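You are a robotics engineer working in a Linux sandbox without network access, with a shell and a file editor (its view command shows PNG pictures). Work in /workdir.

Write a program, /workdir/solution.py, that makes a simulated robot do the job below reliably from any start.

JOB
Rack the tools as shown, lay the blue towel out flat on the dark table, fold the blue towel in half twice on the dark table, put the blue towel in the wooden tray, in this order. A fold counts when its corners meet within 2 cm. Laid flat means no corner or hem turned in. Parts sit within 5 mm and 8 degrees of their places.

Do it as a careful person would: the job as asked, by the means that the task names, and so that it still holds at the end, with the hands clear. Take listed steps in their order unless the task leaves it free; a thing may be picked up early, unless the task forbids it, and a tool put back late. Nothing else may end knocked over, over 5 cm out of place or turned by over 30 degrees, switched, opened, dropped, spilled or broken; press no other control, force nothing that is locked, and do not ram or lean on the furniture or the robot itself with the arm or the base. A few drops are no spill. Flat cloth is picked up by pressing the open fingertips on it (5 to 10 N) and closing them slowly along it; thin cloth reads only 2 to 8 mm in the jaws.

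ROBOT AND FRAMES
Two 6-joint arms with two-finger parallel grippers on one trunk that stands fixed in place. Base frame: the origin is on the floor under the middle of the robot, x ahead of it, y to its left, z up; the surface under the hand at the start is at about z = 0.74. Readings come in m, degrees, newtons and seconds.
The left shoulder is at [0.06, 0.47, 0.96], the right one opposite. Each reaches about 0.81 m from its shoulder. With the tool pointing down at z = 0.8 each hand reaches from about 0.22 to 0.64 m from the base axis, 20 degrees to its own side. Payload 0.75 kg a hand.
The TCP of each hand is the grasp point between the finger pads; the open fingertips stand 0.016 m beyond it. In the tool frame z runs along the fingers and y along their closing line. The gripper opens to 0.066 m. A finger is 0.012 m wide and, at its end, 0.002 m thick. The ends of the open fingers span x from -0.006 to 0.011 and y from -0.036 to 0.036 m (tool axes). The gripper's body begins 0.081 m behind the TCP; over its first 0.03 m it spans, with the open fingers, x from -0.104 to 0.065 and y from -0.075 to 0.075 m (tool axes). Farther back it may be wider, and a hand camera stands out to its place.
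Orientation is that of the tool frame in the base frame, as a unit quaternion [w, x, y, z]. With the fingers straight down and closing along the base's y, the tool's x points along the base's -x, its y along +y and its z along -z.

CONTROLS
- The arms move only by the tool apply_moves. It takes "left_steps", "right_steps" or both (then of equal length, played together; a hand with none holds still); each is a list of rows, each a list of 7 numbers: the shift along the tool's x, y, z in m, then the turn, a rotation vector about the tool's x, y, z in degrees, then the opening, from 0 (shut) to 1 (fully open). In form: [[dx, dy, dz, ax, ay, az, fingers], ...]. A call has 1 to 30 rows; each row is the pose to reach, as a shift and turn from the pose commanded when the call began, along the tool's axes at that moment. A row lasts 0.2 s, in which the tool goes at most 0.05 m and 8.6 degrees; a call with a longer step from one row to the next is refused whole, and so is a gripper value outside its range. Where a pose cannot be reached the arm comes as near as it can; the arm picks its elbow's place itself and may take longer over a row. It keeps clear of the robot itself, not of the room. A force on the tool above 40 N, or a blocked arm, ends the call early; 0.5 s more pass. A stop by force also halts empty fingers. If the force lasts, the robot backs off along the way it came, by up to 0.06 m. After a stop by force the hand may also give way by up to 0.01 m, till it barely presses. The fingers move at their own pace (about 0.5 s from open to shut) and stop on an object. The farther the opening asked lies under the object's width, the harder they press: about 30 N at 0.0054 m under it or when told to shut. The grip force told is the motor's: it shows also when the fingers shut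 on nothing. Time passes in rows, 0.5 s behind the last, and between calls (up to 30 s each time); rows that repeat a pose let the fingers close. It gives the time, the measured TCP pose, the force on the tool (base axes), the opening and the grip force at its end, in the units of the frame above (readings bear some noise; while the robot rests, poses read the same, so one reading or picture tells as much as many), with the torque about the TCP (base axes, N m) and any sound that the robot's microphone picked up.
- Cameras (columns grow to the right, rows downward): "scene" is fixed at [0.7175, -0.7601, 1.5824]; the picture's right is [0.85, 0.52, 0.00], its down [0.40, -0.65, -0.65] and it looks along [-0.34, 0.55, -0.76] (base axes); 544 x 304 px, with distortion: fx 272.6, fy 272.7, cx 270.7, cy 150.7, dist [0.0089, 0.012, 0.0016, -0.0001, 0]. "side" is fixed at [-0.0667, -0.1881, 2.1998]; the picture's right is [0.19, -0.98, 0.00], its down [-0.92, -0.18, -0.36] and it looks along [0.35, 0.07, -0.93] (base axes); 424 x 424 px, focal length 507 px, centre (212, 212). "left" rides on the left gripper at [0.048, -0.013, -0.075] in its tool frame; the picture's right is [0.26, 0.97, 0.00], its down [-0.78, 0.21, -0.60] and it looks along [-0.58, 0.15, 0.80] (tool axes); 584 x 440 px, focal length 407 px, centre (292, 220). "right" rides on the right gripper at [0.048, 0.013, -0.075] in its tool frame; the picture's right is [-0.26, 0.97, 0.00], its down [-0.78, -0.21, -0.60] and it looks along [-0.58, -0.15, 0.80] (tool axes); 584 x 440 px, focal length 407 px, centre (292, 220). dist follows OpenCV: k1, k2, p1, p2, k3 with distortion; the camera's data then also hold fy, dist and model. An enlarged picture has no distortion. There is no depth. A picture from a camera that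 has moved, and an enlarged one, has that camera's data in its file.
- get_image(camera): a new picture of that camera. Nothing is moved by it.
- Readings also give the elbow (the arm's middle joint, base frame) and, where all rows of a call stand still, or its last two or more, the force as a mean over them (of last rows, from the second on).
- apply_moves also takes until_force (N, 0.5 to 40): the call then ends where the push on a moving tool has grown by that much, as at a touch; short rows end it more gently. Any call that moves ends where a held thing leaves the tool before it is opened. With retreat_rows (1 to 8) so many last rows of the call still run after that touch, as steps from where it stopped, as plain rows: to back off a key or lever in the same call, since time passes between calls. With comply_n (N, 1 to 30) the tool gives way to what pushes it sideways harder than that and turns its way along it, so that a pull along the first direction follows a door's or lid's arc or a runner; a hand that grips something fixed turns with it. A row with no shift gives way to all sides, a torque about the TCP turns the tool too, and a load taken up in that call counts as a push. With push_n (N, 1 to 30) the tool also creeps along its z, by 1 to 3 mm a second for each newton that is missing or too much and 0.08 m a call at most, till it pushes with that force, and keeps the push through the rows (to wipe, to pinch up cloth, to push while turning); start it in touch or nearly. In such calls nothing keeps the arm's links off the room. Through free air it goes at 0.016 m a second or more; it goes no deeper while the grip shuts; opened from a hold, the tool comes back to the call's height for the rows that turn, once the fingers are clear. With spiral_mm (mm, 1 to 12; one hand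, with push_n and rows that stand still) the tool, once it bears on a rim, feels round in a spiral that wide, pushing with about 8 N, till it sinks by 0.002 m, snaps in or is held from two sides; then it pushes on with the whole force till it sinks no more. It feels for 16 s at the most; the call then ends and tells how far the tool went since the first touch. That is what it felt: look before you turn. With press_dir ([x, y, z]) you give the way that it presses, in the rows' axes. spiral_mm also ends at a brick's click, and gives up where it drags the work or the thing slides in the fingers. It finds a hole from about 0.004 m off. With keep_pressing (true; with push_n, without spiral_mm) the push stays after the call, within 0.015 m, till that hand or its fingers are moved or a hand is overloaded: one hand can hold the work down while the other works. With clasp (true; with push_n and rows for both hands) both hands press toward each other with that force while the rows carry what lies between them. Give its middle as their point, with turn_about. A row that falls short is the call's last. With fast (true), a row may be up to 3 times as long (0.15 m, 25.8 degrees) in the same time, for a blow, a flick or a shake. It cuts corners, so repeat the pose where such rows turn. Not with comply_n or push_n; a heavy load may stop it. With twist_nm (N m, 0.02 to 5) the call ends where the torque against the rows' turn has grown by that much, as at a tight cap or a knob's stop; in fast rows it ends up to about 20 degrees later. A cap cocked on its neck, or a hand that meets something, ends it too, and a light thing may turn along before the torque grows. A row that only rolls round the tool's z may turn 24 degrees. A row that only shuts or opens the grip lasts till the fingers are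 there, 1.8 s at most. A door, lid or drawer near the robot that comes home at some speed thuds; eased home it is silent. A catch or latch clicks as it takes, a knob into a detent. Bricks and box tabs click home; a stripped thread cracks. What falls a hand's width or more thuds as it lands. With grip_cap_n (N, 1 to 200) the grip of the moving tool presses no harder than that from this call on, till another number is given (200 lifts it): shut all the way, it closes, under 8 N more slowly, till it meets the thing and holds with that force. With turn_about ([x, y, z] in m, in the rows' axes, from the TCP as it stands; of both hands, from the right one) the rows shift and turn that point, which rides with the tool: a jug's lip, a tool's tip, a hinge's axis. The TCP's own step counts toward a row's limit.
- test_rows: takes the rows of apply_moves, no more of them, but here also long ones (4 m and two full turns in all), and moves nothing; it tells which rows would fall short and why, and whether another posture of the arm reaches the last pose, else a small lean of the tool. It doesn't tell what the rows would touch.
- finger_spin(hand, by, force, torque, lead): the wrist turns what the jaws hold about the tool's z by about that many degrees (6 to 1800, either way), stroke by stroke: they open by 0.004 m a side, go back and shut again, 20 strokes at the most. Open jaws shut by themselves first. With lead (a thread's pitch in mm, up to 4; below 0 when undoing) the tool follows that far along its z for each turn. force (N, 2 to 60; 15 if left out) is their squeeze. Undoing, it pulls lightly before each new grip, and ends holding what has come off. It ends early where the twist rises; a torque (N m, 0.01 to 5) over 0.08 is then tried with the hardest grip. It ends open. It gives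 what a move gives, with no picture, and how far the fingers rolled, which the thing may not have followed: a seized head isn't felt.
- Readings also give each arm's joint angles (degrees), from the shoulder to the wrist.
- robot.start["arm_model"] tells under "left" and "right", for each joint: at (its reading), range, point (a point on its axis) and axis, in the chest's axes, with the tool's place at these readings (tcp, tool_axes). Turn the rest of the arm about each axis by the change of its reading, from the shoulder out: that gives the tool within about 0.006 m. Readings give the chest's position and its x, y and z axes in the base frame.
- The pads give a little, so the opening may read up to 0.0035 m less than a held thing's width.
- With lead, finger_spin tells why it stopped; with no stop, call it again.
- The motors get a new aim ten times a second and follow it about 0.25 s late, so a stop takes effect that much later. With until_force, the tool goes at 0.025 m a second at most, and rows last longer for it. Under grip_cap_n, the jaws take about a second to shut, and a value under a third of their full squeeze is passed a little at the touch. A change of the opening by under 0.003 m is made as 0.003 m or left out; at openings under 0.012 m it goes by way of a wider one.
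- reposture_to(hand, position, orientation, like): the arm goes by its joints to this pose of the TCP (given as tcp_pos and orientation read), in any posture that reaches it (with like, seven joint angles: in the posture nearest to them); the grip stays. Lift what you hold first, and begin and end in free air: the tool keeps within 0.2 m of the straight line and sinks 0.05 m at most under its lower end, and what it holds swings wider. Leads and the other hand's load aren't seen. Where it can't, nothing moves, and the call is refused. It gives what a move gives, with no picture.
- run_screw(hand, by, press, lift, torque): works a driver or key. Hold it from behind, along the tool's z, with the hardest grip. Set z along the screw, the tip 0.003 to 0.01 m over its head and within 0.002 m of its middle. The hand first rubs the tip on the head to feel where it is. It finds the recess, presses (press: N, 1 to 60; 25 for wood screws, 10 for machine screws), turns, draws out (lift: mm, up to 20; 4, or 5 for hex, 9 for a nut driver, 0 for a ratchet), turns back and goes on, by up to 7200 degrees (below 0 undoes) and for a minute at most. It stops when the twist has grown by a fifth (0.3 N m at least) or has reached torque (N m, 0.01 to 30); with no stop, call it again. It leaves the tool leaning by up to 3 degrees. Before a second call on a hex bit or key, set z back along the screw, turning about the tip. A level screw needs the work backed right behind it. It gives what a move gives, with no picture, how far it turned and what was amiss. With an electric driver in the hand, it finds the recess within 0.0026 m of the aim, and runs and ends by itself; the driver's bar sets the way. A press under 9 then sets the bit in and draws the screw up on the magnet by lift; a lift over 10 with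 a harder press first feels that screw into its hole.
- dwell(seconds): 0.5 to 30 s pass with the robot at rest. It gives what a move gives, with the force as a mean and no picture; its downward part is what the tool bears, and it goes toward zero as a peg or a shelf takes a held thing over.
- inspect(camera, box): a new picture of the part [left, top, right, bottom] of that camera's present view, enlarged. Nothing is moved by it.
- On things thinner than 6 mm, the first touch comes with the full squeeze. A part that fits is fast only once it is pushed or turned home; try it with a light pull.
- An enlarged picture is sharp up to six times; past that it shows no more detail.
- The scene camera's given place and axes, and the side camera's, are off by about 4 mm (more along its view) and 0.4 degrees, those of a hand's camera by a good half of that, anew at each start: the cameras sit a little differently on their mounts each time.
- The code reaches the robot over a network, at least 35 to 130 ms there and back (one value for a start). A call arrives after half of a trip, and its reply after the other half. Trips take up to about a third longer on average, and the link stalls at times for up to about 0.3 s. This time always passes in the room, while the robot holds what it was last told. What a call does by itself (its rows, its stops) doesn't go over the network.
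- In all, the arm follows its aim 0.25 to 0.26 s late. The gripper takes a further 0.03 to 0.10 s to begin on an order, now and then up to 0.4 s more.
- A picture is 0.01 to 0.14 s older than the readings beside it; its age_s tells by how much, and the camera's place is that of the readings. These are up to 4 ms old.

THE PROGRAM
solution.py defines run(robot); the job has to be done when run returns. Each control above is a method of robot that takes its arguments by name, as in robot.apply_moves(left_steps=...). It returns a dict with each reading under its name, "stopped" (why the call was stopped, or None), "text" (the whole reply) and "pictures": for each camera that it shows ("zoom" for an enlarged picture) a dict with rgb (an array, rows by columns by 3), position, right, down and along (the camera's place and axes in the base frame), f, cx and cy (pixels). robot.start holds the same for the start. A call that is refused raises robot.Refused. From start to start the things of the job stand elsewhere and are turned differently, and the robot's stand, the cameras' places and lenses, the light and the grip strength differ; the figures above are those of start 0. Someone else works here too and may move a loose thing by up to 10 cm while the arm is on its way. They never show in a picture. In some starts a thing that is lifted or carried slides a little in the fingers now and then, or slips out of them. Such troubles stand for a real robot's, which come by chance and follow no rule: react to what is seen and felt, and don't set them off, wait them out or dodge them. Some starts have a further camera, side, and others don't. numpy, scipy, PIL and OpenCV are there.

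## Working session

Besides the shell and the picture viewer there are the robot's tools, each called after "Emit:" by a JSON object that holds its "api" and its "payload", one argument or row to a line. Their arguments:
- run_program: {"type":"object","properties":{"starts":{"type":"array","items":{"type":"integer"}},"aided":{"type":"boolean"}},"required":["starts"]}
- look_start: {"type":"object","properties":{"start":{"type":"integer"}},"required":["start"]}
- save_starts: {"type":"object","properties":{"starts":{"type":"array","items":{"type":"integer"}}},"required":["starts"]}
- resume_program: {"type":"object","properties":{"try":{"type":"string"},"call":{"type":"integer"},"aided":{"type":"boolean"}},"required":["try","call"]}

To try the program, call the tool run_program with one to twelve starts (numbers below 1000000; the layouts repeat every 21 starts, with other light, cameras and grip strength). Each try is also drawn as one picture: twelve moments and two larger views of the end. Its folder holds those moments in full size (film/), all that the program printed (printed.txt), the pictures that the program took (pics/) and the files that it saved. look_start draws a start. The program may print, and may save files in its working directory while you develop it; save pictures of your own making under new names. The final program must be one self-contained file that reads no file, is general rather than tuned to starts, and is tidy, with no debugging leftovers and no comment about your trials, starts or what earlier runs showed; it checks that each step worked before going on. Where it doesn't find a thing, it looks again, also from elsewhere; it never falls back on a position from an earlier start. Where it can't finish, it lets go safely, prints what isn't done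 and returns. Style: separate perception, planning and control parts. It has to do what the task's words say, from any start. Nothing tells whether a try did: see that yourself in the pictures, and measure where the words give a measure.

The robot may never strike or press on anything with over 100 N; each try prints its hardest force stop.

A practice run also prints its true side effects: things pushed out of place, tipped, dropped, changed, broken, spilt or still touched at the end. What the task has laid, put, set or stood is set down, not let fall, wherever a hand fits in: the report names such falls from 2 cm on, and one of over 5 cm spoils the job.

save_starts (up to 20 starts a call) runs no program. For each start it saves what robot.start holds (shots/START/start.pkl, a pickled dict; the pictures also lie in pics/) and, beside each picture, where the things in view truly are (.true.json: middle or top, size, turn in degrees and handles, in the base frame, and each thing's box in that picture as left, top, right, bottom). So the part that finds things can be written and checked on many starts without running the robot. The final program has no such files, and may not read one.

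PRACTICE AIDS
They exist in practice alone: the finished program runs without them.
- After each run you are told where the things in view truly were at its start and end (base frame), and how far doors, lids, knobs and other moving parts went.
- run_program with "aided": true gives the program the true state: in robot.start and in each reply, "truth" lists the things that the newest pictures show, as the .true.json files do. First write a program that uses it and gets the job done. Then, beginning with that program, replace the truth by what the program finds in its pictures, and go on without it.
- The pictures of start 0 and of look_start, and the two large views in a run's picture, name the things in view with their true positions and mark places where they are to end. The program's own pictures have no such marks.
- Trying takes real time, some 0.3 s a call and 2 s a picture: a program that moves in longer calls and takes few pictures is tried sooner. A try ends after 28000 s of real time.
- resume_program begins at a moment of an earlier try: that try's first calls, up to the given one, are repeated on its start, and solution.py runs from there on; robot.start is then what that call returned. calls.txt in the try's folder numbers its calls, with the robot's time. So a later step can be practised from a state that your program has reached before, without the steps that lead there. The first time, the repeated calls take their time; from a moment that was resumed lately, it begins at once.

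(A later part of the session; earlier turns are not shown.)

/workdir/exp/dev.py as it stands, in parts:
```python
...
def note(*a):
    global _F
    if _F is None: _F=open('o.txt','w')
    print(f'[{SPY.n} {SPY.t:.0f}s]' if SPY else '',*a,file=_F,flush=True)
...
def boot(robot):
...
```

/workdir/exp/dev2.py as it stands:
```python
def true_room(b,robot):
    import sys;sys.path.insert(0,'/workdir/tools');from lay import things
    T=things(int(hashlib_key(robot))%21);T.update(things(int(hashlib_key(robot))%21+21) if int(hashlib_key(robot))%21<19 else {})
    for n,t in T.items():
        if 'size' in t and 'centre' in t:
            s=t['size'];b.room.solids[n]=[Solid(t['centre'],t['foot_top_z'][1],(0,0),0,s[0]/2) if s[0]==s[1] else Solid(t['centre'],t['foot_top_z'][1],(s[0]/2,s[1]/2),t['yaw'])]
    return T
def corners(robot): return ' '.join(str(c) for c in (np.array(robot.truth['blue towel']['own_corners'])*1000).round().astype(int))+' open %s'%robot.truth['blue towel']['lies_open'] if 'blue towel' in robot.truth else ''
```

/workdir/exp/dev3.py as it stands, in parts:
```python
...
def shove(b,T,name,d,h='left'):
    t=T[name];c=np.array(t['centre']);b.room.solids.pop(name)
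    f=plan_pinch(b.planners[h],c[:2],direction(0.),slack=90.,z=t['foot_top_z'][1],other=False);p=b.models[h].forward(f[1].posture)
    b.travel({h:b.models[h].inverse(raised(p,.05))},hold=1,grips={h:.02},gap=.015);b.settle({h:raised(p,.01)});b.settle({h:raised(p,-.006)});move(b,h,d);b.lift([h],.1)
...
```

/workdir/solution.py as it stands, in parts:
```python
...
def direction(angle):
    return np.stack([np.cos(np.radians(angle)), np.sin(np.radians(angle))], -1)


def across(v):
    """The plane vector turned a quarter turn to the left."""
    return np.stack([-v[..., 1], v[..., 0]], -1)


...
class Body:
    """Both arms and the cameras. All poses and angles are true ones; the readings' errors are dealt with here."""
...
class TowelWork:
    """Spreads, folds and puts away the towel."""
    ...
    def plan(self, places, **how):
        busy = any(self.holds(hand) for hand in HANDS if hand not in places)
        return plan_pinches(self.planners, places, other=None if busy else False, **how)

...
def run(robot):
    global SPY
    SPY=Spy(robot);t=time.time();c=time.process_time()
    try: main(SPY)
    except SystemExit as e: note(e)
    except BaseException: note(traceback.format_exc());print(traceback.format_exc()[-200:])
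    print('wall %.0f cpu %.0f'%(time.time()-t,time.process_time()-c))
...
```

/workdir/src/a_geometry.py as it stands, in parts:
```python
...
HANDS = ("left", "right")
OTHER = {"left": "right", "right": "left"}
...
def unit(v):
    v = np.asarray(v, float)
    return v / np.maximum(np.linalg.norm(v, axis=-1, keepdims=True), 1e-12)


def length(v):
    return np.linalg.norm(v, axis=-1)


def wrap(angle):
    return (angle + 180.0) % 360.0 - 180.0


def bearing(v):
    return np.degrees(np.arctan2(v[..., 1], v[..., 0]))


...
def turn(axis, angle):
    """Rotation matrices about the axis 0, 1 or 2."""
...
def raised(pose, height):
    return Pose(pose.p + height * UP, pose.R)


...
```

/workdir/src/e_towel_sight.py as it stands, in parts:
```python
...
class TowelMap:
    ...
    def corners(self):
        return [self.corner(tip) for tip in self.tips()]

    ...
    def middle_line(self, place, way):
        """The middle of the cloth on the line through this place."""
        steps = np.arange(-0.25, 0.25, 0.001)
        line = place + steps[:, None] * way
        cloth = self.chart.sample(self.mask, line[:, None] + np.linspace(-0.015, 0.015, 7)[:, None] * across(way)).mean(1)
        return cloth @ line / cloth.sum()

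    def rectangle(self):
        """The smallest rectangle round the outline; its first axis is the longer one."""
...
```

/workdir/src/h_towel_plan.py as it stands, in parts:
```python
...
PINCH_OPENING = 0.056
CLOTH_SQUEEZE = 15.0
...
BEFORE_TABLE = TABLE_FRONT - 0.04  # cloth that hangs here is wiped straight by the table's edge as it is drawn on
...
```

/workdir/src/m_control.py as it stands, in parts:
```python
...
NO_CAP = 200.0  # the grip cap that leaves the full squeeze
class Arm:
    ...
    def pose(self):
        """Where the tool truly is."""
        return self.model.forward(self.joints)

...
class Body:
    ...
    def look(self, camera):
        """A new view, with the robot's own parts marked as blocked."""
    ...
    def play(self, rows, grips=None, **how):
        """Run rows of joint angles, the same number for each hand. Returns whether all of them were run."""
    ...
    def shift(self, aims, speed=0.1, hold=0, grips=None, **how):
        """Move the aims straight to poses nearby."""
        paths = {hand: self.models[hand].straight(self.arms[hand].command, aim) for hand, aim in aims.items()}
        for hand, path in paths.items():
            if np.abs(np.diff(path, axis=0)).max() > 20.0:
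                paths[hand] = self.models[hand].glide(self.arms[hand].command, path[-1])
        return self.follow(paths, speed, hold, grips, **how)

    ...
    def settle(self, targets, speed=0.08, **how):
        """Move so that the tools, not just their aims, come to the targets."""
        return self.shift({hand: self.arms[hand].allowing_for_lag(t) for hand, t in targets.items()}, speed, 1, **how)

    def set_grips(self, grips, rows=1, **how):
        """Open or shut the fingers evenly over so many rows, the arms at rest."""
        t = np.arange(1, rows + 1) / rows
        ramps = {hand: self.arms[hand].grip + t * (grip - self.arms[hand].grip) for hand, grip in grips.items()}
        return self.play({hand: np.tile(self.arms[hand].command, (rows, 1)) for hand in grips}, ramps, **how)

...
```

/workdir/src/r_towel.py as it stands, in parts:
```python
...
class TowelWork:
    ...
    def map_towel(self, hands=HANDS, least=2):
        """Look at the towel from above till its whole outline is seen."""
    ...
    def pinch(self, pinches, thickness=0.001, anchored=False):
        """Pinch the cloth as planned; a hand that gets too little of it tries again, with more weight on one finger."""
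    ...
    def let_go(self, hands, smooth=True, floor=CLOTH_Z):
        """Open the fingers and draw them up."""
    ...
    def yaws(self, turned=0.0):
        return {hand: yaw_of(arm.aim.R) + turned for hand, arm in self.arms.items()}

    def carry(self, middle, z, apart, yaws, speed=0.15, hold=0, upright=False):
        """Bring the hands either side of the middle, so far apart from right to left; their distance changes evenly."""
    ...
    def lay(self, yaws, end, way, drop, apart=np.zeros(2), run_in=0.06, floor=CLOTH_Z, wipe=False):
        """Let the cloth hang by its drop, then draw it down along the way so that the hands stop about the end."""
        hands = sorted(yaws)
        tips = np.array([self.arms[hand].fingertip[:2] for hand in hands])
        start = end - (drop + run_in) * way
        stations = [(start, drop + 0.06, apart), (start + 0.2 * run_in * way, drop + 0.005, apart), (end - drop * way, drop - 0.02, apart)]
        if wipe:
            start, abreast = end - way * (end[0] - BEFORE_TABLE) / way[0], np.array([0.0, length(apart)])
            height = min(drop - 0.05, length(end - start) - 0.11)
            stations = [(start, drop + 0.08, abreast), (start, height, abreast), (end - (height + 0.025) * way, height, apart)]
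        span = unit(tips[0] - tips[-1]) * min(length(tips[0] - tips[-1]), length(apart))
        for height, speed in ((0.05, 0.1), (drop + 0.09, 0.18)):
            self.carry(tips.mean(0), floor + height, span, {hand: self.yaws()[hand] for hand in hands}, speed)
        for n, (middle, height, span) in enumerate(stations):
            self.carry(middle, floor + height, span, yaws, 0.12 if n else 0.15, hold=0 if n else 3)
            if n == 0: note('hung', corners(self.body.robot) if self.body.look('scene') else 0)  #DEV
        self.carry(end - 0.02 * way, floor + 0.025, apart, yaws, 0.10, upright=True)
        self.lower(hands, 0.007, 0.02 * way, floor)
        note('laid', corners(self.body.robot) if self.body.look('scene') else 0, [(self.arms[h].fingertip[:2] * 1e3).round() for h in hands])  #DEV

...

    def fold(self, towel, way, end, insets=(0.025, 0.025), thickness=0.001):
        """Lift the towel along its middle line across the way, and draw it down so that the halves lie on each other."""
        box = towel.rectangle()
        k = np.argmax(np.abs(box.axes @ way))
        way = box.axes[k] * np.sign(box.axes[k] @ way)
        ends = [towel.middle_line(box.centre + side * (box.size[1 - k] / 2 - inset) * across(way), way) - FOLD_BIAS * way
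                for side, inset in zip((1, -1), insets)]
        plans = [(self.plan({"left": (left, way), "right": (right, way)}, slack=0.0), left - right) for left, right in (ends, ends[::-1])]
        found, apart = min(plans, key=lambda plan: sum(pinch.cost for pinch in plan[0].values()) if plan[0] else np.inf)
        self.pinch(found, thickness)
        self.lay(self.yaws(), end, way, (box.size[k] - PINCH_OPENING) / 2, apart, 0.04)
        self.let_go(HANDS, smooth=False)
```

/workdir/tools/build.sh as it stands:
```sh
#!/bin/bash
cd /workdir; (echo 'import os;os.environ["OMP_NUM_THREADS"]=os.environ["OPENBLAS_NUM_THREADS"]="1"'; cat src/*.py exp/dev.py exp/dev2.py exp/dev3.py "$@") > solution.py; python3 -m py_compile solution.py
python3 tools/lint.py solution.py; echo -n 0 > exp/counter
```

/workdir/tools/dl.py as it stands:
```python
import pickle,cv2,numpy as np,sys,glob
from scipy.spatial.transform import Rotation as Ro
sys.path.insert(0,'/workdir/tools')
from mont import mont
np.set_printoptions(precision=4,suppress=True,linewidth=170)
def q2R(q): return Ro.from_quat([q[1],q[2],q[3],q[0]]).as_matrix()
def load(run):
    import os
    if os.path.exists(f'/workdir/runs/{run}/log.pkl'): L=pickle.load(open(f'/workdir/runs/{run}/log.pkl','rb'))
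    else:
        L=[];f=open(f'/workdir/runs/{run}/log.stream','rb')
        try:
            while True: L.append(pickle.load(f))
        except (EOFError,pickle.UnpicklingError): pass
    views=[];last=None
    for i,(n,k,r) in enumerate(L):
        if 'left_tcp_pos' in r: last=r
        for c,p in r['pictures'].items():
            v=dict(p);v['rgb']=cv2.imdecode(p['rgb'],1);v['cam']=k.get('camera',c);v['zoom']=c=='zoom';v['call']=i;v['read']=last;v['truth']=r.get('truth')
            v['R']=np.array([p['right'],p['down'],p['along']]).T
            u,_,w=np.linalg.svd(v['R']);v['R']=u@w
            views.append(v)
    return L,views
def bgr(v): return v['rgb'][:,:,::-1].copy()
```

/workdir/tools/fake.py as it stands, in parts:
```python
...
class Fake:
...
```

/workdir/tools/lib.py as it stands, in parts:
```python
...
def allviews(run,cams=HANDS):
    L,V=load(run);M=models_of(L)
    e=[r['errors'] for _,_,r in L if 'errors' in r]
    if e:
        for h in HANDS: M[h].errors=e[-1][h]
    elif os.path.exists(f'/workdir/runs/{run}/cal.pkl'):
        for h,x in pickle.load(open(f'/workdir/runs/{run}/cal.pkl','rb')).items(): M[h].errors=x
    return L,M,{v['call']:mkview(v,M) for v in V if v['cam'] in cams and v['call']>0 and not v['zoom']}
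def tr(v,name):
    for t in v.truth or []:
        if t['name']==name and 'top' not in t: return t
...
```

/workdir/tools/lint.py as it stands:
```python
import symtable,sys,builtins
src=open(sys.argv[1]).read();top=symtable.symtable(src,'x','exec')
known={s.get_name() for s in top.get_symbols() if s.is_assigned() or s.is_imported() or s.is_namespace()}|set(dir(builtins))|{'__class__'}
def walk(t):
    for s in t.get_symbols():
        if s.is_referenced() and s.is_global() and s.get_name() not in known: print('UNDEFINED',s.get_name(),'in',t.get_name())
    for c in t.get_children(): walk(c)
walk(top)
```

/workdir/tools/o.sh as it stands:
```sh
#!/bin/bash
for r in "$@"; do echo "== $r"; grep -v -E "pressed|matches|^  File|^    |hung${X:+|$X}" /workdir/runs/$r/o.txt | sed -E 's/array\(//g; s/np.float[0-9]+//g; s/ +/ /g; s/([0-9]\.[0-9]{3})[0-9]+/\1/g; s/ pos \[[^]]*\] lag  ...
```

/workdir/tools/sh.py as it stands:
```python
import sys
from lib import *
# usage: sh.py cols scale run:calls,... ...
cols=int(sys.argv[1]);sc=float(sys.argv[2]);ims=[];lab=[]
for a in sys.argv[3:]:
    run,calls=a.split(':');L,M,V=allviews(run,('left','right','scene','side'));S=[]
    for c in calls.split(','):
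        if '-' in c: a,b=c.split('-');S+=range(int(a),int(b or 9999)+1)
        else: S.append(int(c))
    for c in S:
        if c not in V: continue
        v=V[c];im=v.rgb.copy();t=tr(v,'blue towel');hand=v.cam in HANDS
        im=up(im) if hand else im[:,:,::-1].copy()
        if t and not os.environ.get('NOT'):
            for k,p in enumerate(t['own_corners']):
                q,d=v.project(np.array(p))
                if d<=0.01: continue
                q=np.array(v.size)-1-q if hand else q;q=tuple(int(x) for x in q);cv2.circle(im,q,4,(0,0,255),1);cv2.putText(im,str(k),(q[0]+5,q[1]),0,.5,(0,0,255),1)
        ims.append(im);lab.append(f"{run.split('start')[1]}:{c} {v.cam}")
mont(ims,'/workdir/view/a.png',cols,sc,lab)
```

View /workdir/view/a.png

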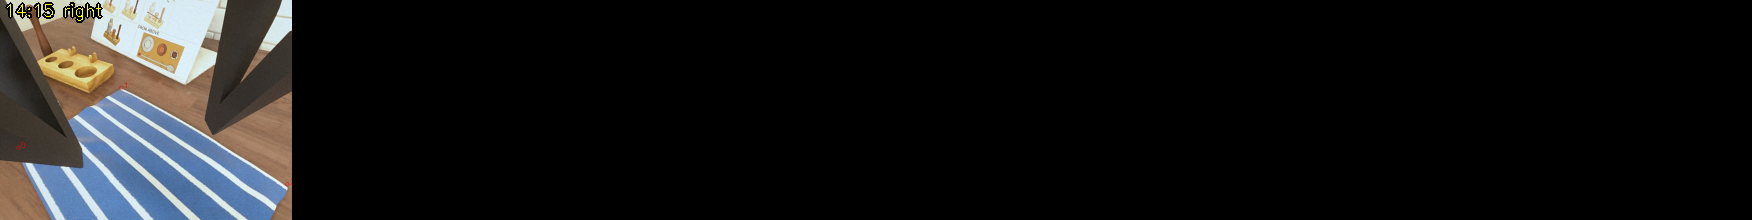

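```bash
cd /workdir; cat > /tmp/f.py <<'E'
import sys,os;sys.path.insert(0,'/workdir/tools')
from fake import *
n=14;d=f'/tmp/smoke_start{n}';os.makedirs(d,exist_ok=True);os.chdir(d)
exec(open('/workdir/solution.py').read())
def main(robot):
    b=Body(robot);W=TowelWork(b,np.zeros(2));m=b.models['left'];print(m.upper,m.fore,m.wrist,m.shoulder)
    for sep in (.215,.135,.09):
      print('sep',sep,'cols: line angle from y axis 0..90')
      for x in (.36,.42,.47):
        for y in (0,.08,.16):
            r=[]
            for ang in (-75,-60,-45,-30,0,30,45,60,75,90):
                u=direction(90+ang);way=across(u);c=np.array([x,y]);best=np.inf
                for s in (1,-1):
                    p=W.plan({'left':(c+s*u*sep/2,way),'right':(c-s*u*sep/2,way)},slack=0.)
                    if p: best=min(best,sum(q.cost for q in p.values()))
                r.append('%4.1f'%best if best<99 else '   -')
            print(x,y,*r)
TMAX=1e9;run(Fake(n))
E
python3 /tmp/f.py
```

```text
0.3058672097495905 0.30002068262038206 0.19972007911073936 [0.06   0.47   0.9601]
sep 0.215 cols: line angle from y axis 0..90
0.36 0  1.8  1.1  0.5  0.5  1.0  0.5  0.5  1.1  1.8    -
0.36 0.08  0.7  0.5  0.5  0.5  1.0  1.2    -    -    -  2.3
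0.36 0.16    -    -  1.1  0.9  1.0    -    -    -    -    -
0.42 0    -    -  1.5  0.7  1.0  0.7  1.5    -    -    -
0.42 0.08  1.7  1.0  0.5  0.5  1.1    -    -    -    -  2.8
0.42 0.16    -  1.7  1.3  1.1  1.7    -    -    -    -    -
0.47 0    -    -    -    -  1.1    -    -    -    -    -
0.47 0.08  2.9  2.3  1.5  0.9  1.3    -    -    -    -  4.4
0.47 0.16    -  2.3  1.5  1.4  2.5    -    -    -    -    -
sep 0.135 cols: line angle from y axis 0..90
0.36 0    -  1.7  1.3  1.4  2.0  1.4  1.3  1.7    -    -
0.36 0.08  1.4  1.3  1.3  1.3  2.0  2.3    -    -    -  2.1
0.36 0.16    -  2.0  1.5  1.3  2.0    -    -    -    -    -
0.42 0    -    -  2.3  1.6  2.0  1.6  2.3    -    -    -
0.42 0.08  1.7  1.3  1.3  1.3  2.0    -    -    -    -  3.0
0.42 0.16    -  2.4  1.8  1.7  2.6    -    -    -    -    -
0.47 0    -    -    -    -  2.1    -    -    -    -    -
0.47 0.08  3.1  2.3  1.7  1.3  2.2    -    -    -    -    -
0.47 0.16    -  2.9  2.3  2.2    -    -    -    -    -    -
sep 0.09 cols: line angle from y axis 0..90
0.36 0  2.3  2.4  2.4  2.8  3.0  2.8  2.4  2.4  2.3  2.7
0.36 0.08  1.8  1.8  1.9  2.1  2.6  3.1    -    -    -  2.5
0.36 0.16    -  2.4  1.9  1.9  2.8    -    -    -    -    -
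0.42 0    -    -  3.8  2.4  2.6  2.4  3.8    -    -    -
0.42 0.08  2.0  1.7  1.9  1.9  2.6    -    -    -    -  3.2
0.42 0.16    -  2.9  2.3  2.1  3.6    -    -    -    -    -
0.47 0    -    -    -    -  2.6    -    -    -    -    -
0.47 0.08  3.3  2.5  2.4  2.0  3.1    -    -    -    -    -
0.47 0.16    -    -  2.8  2.7    -    -    -    -    -    -
wall 1 cpu 1
```

```bash
cd /workdir; cat > exp/e3.py <<'E'
TMAX=9999
def main(robot):
    b,_=boot(robot);T=true_room(b,robot);W=TowelWork(b,np.array([.43,.1]));globals()['TMAX']=robot.t+230;b.room.solids.pop('shaker cap')
    m=W.map_towel();c=m.rectangle().centre
    W.fold(m,direction(-90.),c+[-.0,-.07],(.015,.03));m=W.map_towel()
E
tools/build.sh exp/e3.py; sed -n '128,132p' runs/027_start14/calls.txt
```

```text
128 215.7 s get_image
129 219.4 s apply_moves
130 219.5 s get_image
131 224.4 s apply_moves
132 225.6 s apply_moves
```

Emit:
{"api": "resume_program", "payload": {
  "try": "027_start14",
  "call": 130,
  "aided": true
}}

```text
start 14: the program ran to its end; ended at 234 s after 9 calls; force stops 0; side effects: none; picture: runs/029_start14/film.png
truly, at the start (base frame, m): tool stand middle [0.61, 0.401, 0.766], turned 94.0 degrees; small shaker middle [0.394, 0.551, 0.789], turned 128.0 degrees; copper jigger middle [0.36, 0.415, 0.776], turned -30.0 degrees; walnut muddler middle [0.629, 0.554, 0.816], turned -174.0 degrees; short bar spoon middle [0.285, 0.378, 0.757], turned -90.0 degrees; strainer top middle [0.457, 0.412, 0.764], turned -64.0 degrees; shaker cap middle [0.456, 0.268, 0.751], turned 134.0 degrees; blue towel middle [0.626, -0.235, 0.76], its own corners [[0.631, -0.317, 0.744], [0.729, -0.297, 0.741], [0.647, -0.231, 0.798], [0.505, -0.257, 0.741]], 23% lying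 open; dark table top [0.63, 0.1, 0.74], turned -90.0 degrees; wooden tray top [0.372, -0.237, 0.746], turned -88.0 degrees; wooden tray middle [0.372, -0.237, 0.755], turned -88.0 degrees; spoon rest middle [0.285, 0.382, 0.748], turned -90.0 degrees
truly, at the end (base frame, m): tool stand middle [0.61, 0.401, 0.766], turned 94.0 degrees; small shaker middle [0.394, 0.551, 0.789], turned 128.0 degrees; copper jigger middle [0.36, 0.415, 0.776], turned -30.0 degrees; walnut muddler middle [0.629, 0.554, 0.816], turned -174.0 degrees; short bar spoon middle [0.285, 0.378, 0.757], turned -90.0 degrees; strainer top middle [0.457, 0.412, 0.764], turned -64.0 degrees; shaker cap middle [0.48, 0.32, 0.751], turned 133.0 degrees; blue towel middle [0.422, 0.104, 0.743], its own corners [[0.358, 0.292, 0.741], [0.365, 0.289, 0.741], [0.368, -0.086, 0.741], [0.362, -0.082, 0.744]], 53% lying open; dark table top [0.63, 0.1, 0.74], turned -90.0 degrees; wooden tray top [0.372, -0.237, 0.746], turned -88.0 degrees; spoon rest middle [0.285, 0.382, 0.748], turned -90.0 degrees; wooden tray middle [0.372, -0.237, 0.755], turned -88.0 degrees
^^^^^^^^^^^^^^^^^^^
  File "solution.py", line 1485, in fold
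    self.pinch(found, thickness)
    ~~~~~~~~~~^^^^^^^^^^^^^^^^^^
  File "solution.py", line 1246, in pinch
    raise Slip
<run_path>.Slip

wall 15 cpu 1
```

```bash
cd /workdir; W=230 tools/o.sh 029_start14; cd tools; python3 sh.py 5 0.6 029_start14:8-
```

```text
== 029_start14
[9 234s] MAP area .550 misfit .008 [.376 .145] [.6 .3 .3 .8] [358 292] [365 289] [368 -86] [362 -82 744] open .53
[9 234s] no pinch plan
[9 234s] Traceback most recent call last:
<run_path>.Slip
```

View /workdir/view/a.png

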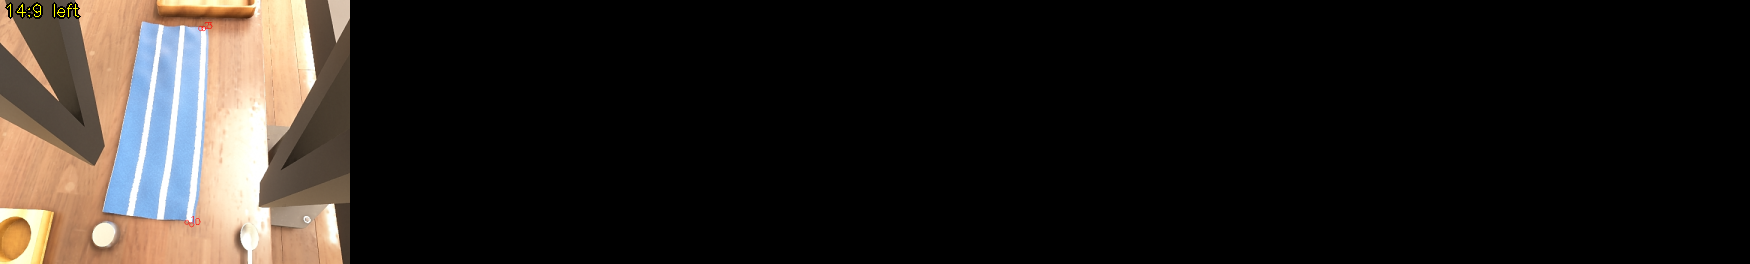

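```bash
cd /workdir; python3 - <<'E'
p='src/r_towel.py';s=open(p).read()
s=s.replace("def fold(self, towel, way, end, insets","def fold(self, towel, onward, end, insets")
s=s.replace("""        k = np.argmax(np.abs(box.axes @ way))
        way = box.axes[k] * np.sign(box.axes[k] @ way)""","""        k = np.argmax(np.abs(box.axes @ onward))
        way = box.axes[k] * np.sign(box.axes[k] @ onward)
        turned = wrap(bearing(onward) - bearing(way))""")
s=s.replace("self.lay(self.yaws(), end, way, (box.size[k] - PINCH_OPENING) / 2, apart, 0.04)","self.lay(self.yaws(turned), end, onward, (box.size[k] - PINCH_OPENING) / 2, turn(2, turned)[:2, :2] @ apart, 0.04)")
open(p,'w').write(s)
E
cat > exp/e3.py <<'E'
TMAX=9999
def main(robot):
    b,_=boot(robot);T=true_room(b,robot);W=TowelWork(b,np.array([.43,.1]));globals()['TMAX']=robot.t+230
    shove(b,T,'shaker cap',[.03,.07,0]);m=W.map_towel();w=direction(15.)
    W.fold(m,w,np.array([.395,.09])+.045*w);m=W.map_towel();c=m.rectangle().centre;w=-across(w)
    W.fold(m,w,c+.06*w,(.015,.03));m=W.map_towel()
E
tools/build.sh exp/e3.py
```

```text
(no output)
```

Emit:
{"api": "resume_program", "payload": {
  "try": "019_start14",
  "call": 87,
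  "aided": true
}}

```text
start 14: the program ran to its end; ended at 268 s after 76 calls; force stops 0; side effects: none; picture: runs/030_start14/film.png
truly, at the start (base frame, m): tool stand middle [0.61, 0.401, 0.766], turned 94.0 degrees; small shaker middle [0.394, 0.551, 0.789], turned 128.0 degrees; copper jigger middle [0.36, 0.415, 0.776], turned -30.0 degrees; walnut muddler middle [0.629, 0.554, 0.816], turned -174.0 degrees; short bar spoon middle [0.285, 0.378, 0.757], turned -90.0 degrees; strainer top middle [0.457, 0.412, 0.764], turned -64.0 degrees; shaker cap middle [0.456, 0.268, 0.751], turned 134.0 degrees; blue towel middle [0.626, -0.235, 0.76], its own corners [[0.631, -0.317, 0.744], [0.729, -0.297, 0.741], [0.647, -0.231, 0.798], [0.505, -0.257, 0.741]], 23% lying open; dark table top [0.63, 0.1, 0.74], turned -90.0 degrees; wooden tray top [0.372, -0.237, 0.746], turned -88.0 degrees; wooden tray middle [0.372, -0.237, 0.755], turned -88.0 degrees; spoon rest middle [0.285, 0.382, 0.748], turned -90.0 degrees
truly, at the end (base frame, m): tool stand middle [0.61, 0.401, 0.766], turned 94.0 degrees; small shaker middle [0.394, 0.551, 0.789], turned 128.0 degrees; copper jigger middle [0.36, 0.415, 0.776], turned -30.0 degrees; walnut muddler middle [0.629, 0.554, 0.816], turned -174.0 degrees; short bar spoon middle [0.285, 0.378, 0.757], turned -90.0 degrees; strainer top middle [0.457, 0.412, 0.764], turned -64.0 degrees; shaker cap middle [0.481, 0.32, 0.751], turned 136.0 degrees; blue towel middle [0.392, 0.116, 0.749], its own corners [[0.317, 0.187, 0.741], [0.366, 0.22, 0.746], [0.378, 0.194, 0.741], [0.345, 0.181, 0.741]], 30% lying open; dark table top [0.63, 0.1, 0.74], turned -90.0 degrees; wooden tray top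 [0.372, -0.237, 0.746], turned -88.0 degrees; wooden tray middle [0.372, -0.237, 0.755], turned -88.0 degrees; spoon rest middle [0.285, 0.382, 0.748], turned -90.0 degrees
wall 264 cpu 3
```

```bash
cd /workdir; W=230 tools/o.sh 030_start14; cd tools; python3 sh.py 5 0.6 030_start14:38-
```

```text
== 030_start14
[15 177s] MAP area 1.040 misfit .027 [.374 .284] [1.5 .4 .3 .7 7.7] [379 287] [625 246] [575 -124] [308 -76] open .97
~ L 2.6/16 R 2.6/15 [34 202s] laid [278 266] [322 217] [369 -92] [364 -99 743] open .48 [[393. 263.] [471. -56.]]
[47 224s] MAP area .542 misfit .014 [.383 .146] [1.1 .8 1.3 .3] [279 266] [322 215] [369 -90] [364 -98] open .52
~ L 3.2/14 R 2.3/26 [67 253s] laid [316 183] [366 220 749] [376 193] [343 180] open .27 [[443. 49.] [342. 25.]]
[76 268s] MAP area .311 misfit .031 [.216 .165] [.3 3.5 1.6 2.2 2.7 1.4] [317 187] [366 220 746] [378 194] [345 181] open .3
```

View /workdir/view/a.png

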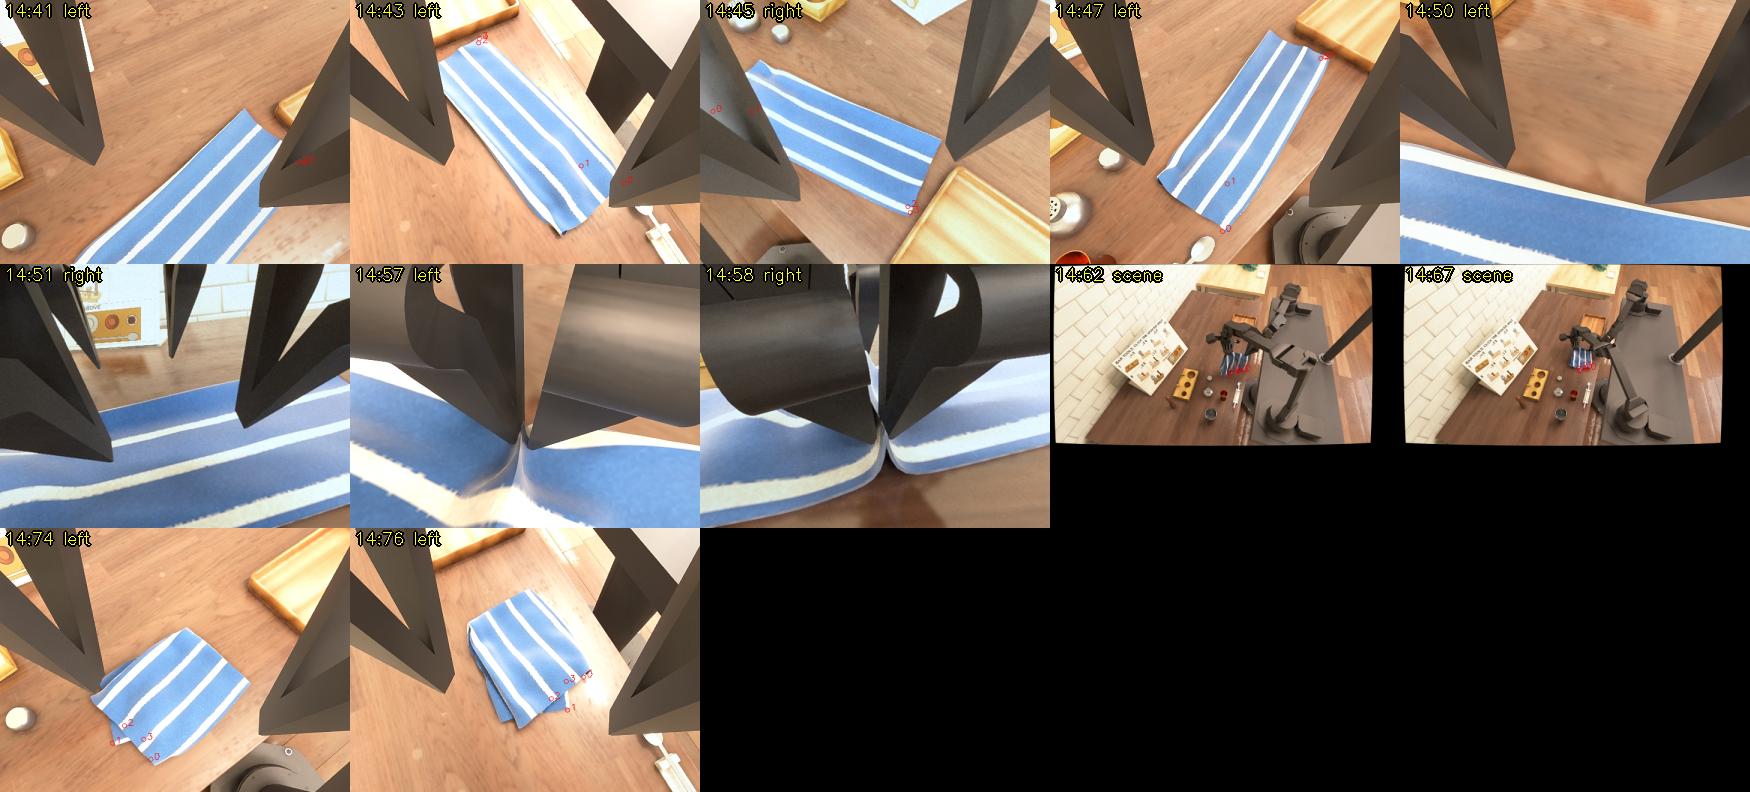

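```bash
cd /workdir; cat > tools/cs.py <<'E'
import sys
from lib import *
L,M,V=allviews(sys.argv[1],('left','right','scene','side'));a,b=map(int,sys.argv[2:4]);last=None
for c,v in V.items():
    t=tr(v,'blue towel')
    if a<=c<=b and t:
        s=' '.join(str(x) for x in (np.array(t['own_corners'])*1e3).round().astype(int))
        if s!=last: print(c,v.cam,s)
        last=s
E
cd tools; python3 cs.py 030_start14 10 70; python3 cs.py 027_start14 10 36; python3 sh.py 2 1.3 030_start14:57,58
```

```text
10 left [379 287 741] [625 246 741] [ 575 -124  741] [308 -76 742]
24 left [387 292 741] [586 257 741] [ 555 -115  741] [327 -77 742]
29 scene [263 258 801] [282 228 810] [ 343 -101  784] [ 333 -106  784]
34 scene [278 266 741] [322 217 741] [369 -92 741] [364 -99 743]
41 left [279 266 741] [322 215 741] [369 -90 741] [364 -98 742]
57 left [296 248 741] [336 198 741] [362 -66 741] [356 -73 742]
62 scene [285 217 787] [355 254 769] [354 231 768] [302 220 781]
67 scene [316 183 741] [366 220 749] [376 193 741] [343 180 741]
10 left [379 287 741] [626 246 741] [ 575 -124  741] [308 -76 742]
24 left [388 288 741] [611 247 741] [ 552 -123  741] [326 -81 742]
29 scene [340 297 783] [342 294 781] [356 -78 771] [338 -76 772]
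34 scene [358 292 741] [365 289 741] [369 -86 741] [362 -82 744]
```

View /workdir/view/a.png

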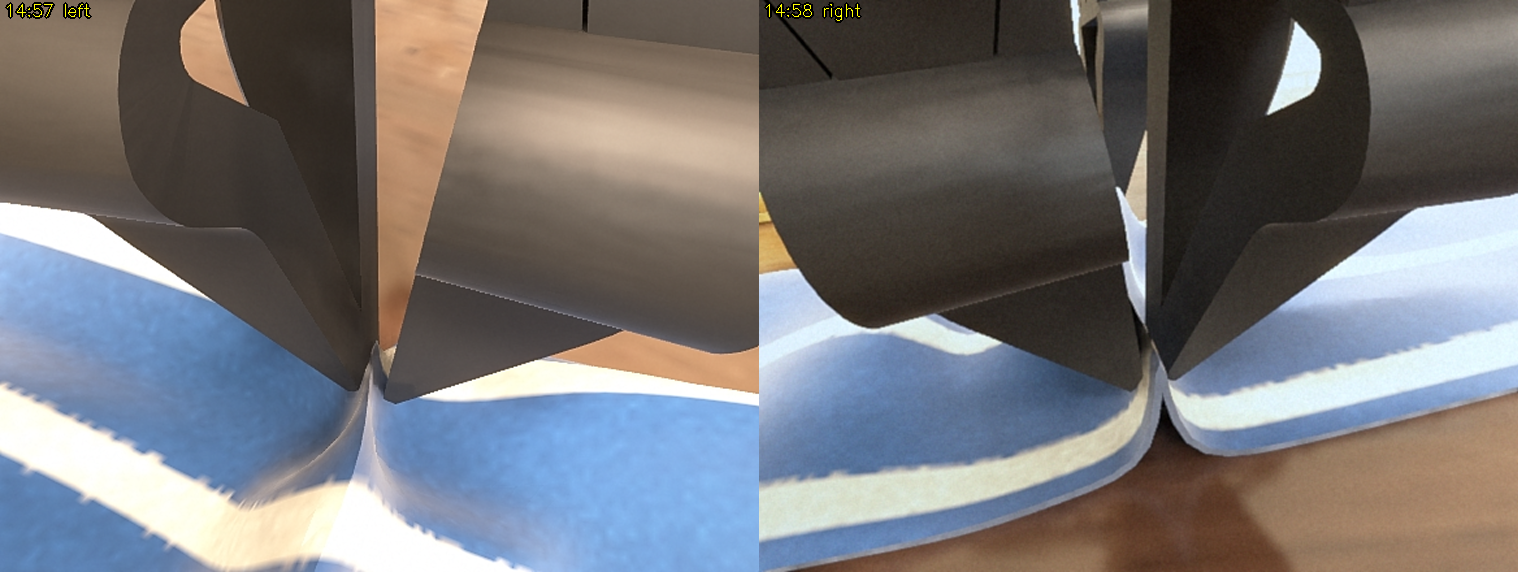

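```bash
cd /workdir; python3 - <<'E'
p='src/r_towel.py';s=open(p).read()
a=s.index("    def fold(")
s=s[:a]+'''    def take_ridge(self, hand):
        """Let the pinched top layer go, so that all layers stand in one ridge, and take that without pressing."""
        arm, other = self.arms[hand], OTHER[hand]
        low = arm.pose
        self.body.settle({other: raised(self.arms[other].pose, 0.004)})
        self.body.shift({hand: raised(arm.aim, 0.040)}, hold=1)
        self.body.look(hand)  #DEV
        self.body.set_grips({hand: PINCH_OPENING}, 4, grip_cap_n=NO_CAP)
        self.body.look(hand)  #DEV
        for height in (0.010, 0.003):
            self.body.settle({hand: raised(low, height)})
        self.body.look(hand)  #DEV
        rows = np.outer(np.arange(9) % 2, np.eye(6)[5]) * 0.6 + arm.command
        self.body.play({hand: rows}, {hand: np.append(np.linspace(PINCH_OPENING, 0.0, 7)[1:], [0.0] * 3)}, grip_cap_n=CLOTH_SQUEEZE)
        self.body.look(hand)  #DEV
        note('ridge %.1f/%.0f' % (arm.width * 1e3, arm.squeeze), (arm.pose.p - low.p) * 1e3, corners(self.body.robot))  #DEV

    def fold(self, towel, k, onward, end, bias, open_side=None):
        """Lift the towel along its middle line across its k-th axis, and draw it down so that the halves lie on each other."""
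        box = towel.rectangle()
        way = box.axes[k]
        insets = [0.025 if open_side is None else 0.03 if side * across(way) @ open_side > 0 else 0.015 for side in (1, -1)]
        ends = [towel.middle_line(box.centre + side * (box.size[1 - k] / 2 - inset) * across(way), way) for side, inset in zip((1, -1), insets)]
        plans = []
        for left, right in (ends, ends[::-1]):
            ahead = -across(unit(left - right)) * bias
            plans.append((self.plan({"left": (left - ahead, way), "right": (right - ahead, way)}, slack=0.0), left - right))
        found, apart = min(plans, key=lambda plan: sum(pinch.cost for pinch in plan[0].values()) if plan[0] else np.inf)
        self.pinch(found)
        if open_side is not None:
            self.take_ridge("left" if apart @ open_side > 0 else "right")
        turned = wrap(bearing(across(onward)) - bearing(apart))
        self.lay(self.yaws(turned), end, onward, (box.size[k] - PINCH_OPENING) / 2, length(apart) * across(onward), wipe=True)
        self.let_go(HANDS, smooth=False)
'''
s=s.replace("start, abreast = end - way * (end[0] - BEFORE_TABLE) / way[0], np.array([0.0, length(apart)])","start, abreast = end - way * (end[0] - BEFORE_TABLE) / way[0], np.array([0.0, length(apart)])\n            askew = bearing(apart) - 90.0")
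s=s.replace("self.carry(middle, floor + height, span, yaws, 0.12 if n else 0.15, hold=0 if n else 3)","turned = wrap(bearing(span) - bearing(apart))\n            self.carry(middle, floor + height, span, {hand: yaw + turned for hand, yaw in yaws.items()}, 0.12 if n else 0.15, hold=0 if n else 3)")
s=s.replace("\n            askew = bearing(apart) - 90.0","")
open(p,'w').write(s)
E
cat > exp/e3.py <<'E'
TMAX=9999
def main(robot):
    b,_=boot(robot);T=true_room(b,robot);W=TowelWork(b,np.array([.43,.1]));globals()['TMAX']=robot.t+230
    shove(b,T,'shaker cap',[.03,.07,0]);m=W.map_towel();w=direction(15.)
    W.fold(m,1,w,np.array([.40,.075])+.045*w,.006);m=W.map_towel();c=m.rectangle().centre
    W.fold(m,0,direction(0.),np.array([.47,.04]),.006,-w);m=W.map_towel()
E
tools/build.sh exp/e3.py
```

```text
(no output)
```

Emit:
{"api": "resume_program", "payload": {
  "try": "019_start14",
  "call": 87,
  "aided": true
}}

```text
start 14: the program ran to its end; ended at 289 s after 87 calls; force stops 0; side effects: none; picture: runs/031_start14/film.png
truly, at the start (base frame, m): tool stand middle [0.61, 0.401, 0.766], turned 94.0 degrees; small shaker middle [0.394, 0.551, 0.789], turned 128.0 degrees; copper jigger middle [0.36, 0.415, 0.776], turned -30.0 degrees; walnut muddler middle [0.629, 0.554, 0.816], turned -174.0 degrees; short bar spoon middle [0.285, 0.378, 0.757], turned -90.0 degrees; strainer top middle [0.457, 0.412, 0.764], turned -64.0 degrees; shaker cap middle [0.456, 0.268, 0.751], turned 134.0 degrees; blue towel middle [0.626, -0.235, 0.76], its own corners [[0.631, -0.317, 0.744], [0.729, -0.297, 0.741], [0.647, -0.231, 0.798], [0.505, -0.257, 0.741]], 23% lying open; dark table top [0.63, 0.1, 0.74], turned -90.0 degrees; wooden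 tray top [0.372, -0.237, 0.746], turned -88.0 degrees; wooden tray middle [0.372, -0.237, 0.755], turned -88.0 degrees; spoon rest middle [0.285, 0.382, 0.748], turned -90.0 degrees
truly, at the end (base frame, m): tool stand middle [0.61, 0.401, 0.766], turned 94.0 degrees; small shaker middle [0.394, 0.551, 0.789], turned 128.0 degrees; copper jigger middle [0.36, 0.415, 0.776], turned -30.0 degrees; walnut muddler middle [0.629, 0.554, 0.816], turned -174.0 degrees; short bar spoon middle [0.285, 0.378, 0.757], turned -90.0 degrees; strainer top middle [0.457, 0.412, 0.764], turned -64.0 degrees; shaker cap middle [0.481, 0.32, 0.751], turned 136.0 degrees; blue towel middle [0.376, 0.06, 0.747], its own corners [[0.301, -0.029, 0.746], [0.256, 0.085, 0.741], [0.26, 0.097, 0.741], [0.308, -0.031, 0.741]], 33% lying open; dark table top [0.63, 0.1, 0.74], turned -90.0 degrees; wooden tray top [0.372, -0.237, 0.746], turned -88.0 degrees; spoon rest middle [0.285, 0.382, 0.748], turned -90.0 degrees; wooden tray middle [0.372, -0.237, 0.755], turned -88.0 degrees
wall 310 cpu 3
```

```bash
cd /workdir; W=230 tools/o.sh 031_start14; cd tools; python3 sh.py 5 0.6 031_start14:42-
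```

```text
== 031_start14
[15 177s] MAP area 1.041 misfit .028 [.375 .285] [1.6 .8 .2 .4 6.7] [379 287] [625 246] [575 -124] [308 -76] open .97
~ L 2.6/16 R 2.6/16 [34 205s] laid [278 242 744] [282 242] [376 -111 755] [374 -110 757] open .49 [[393. 248.] [481. -71.]]
[47 227s] MAP area .537 misfit .015 [.379 .144] [.5 .3 .3 .7] [278 242 744] [282 242] [376 -111 755] [374 -110 757] open .51
~ L 2.6/16 R 3.2/16 [68 254s] ridge 2.0/26 [.072 4.241 1.526] [295 234 745] [297 234] [376 -92] [364 -78 743] open .45
[77 270s] laid [302 -28 746] [257 85] [261 97] [309 -31] open .31 [[464. 90.] [464. -8.]]
[87 289s] MAP area .340 misfit .057 [.239 .191] [.7 .8 1.0 .7 1.1] [301 -29 746] [256 85] [260 97] [308 -31] open .33
```

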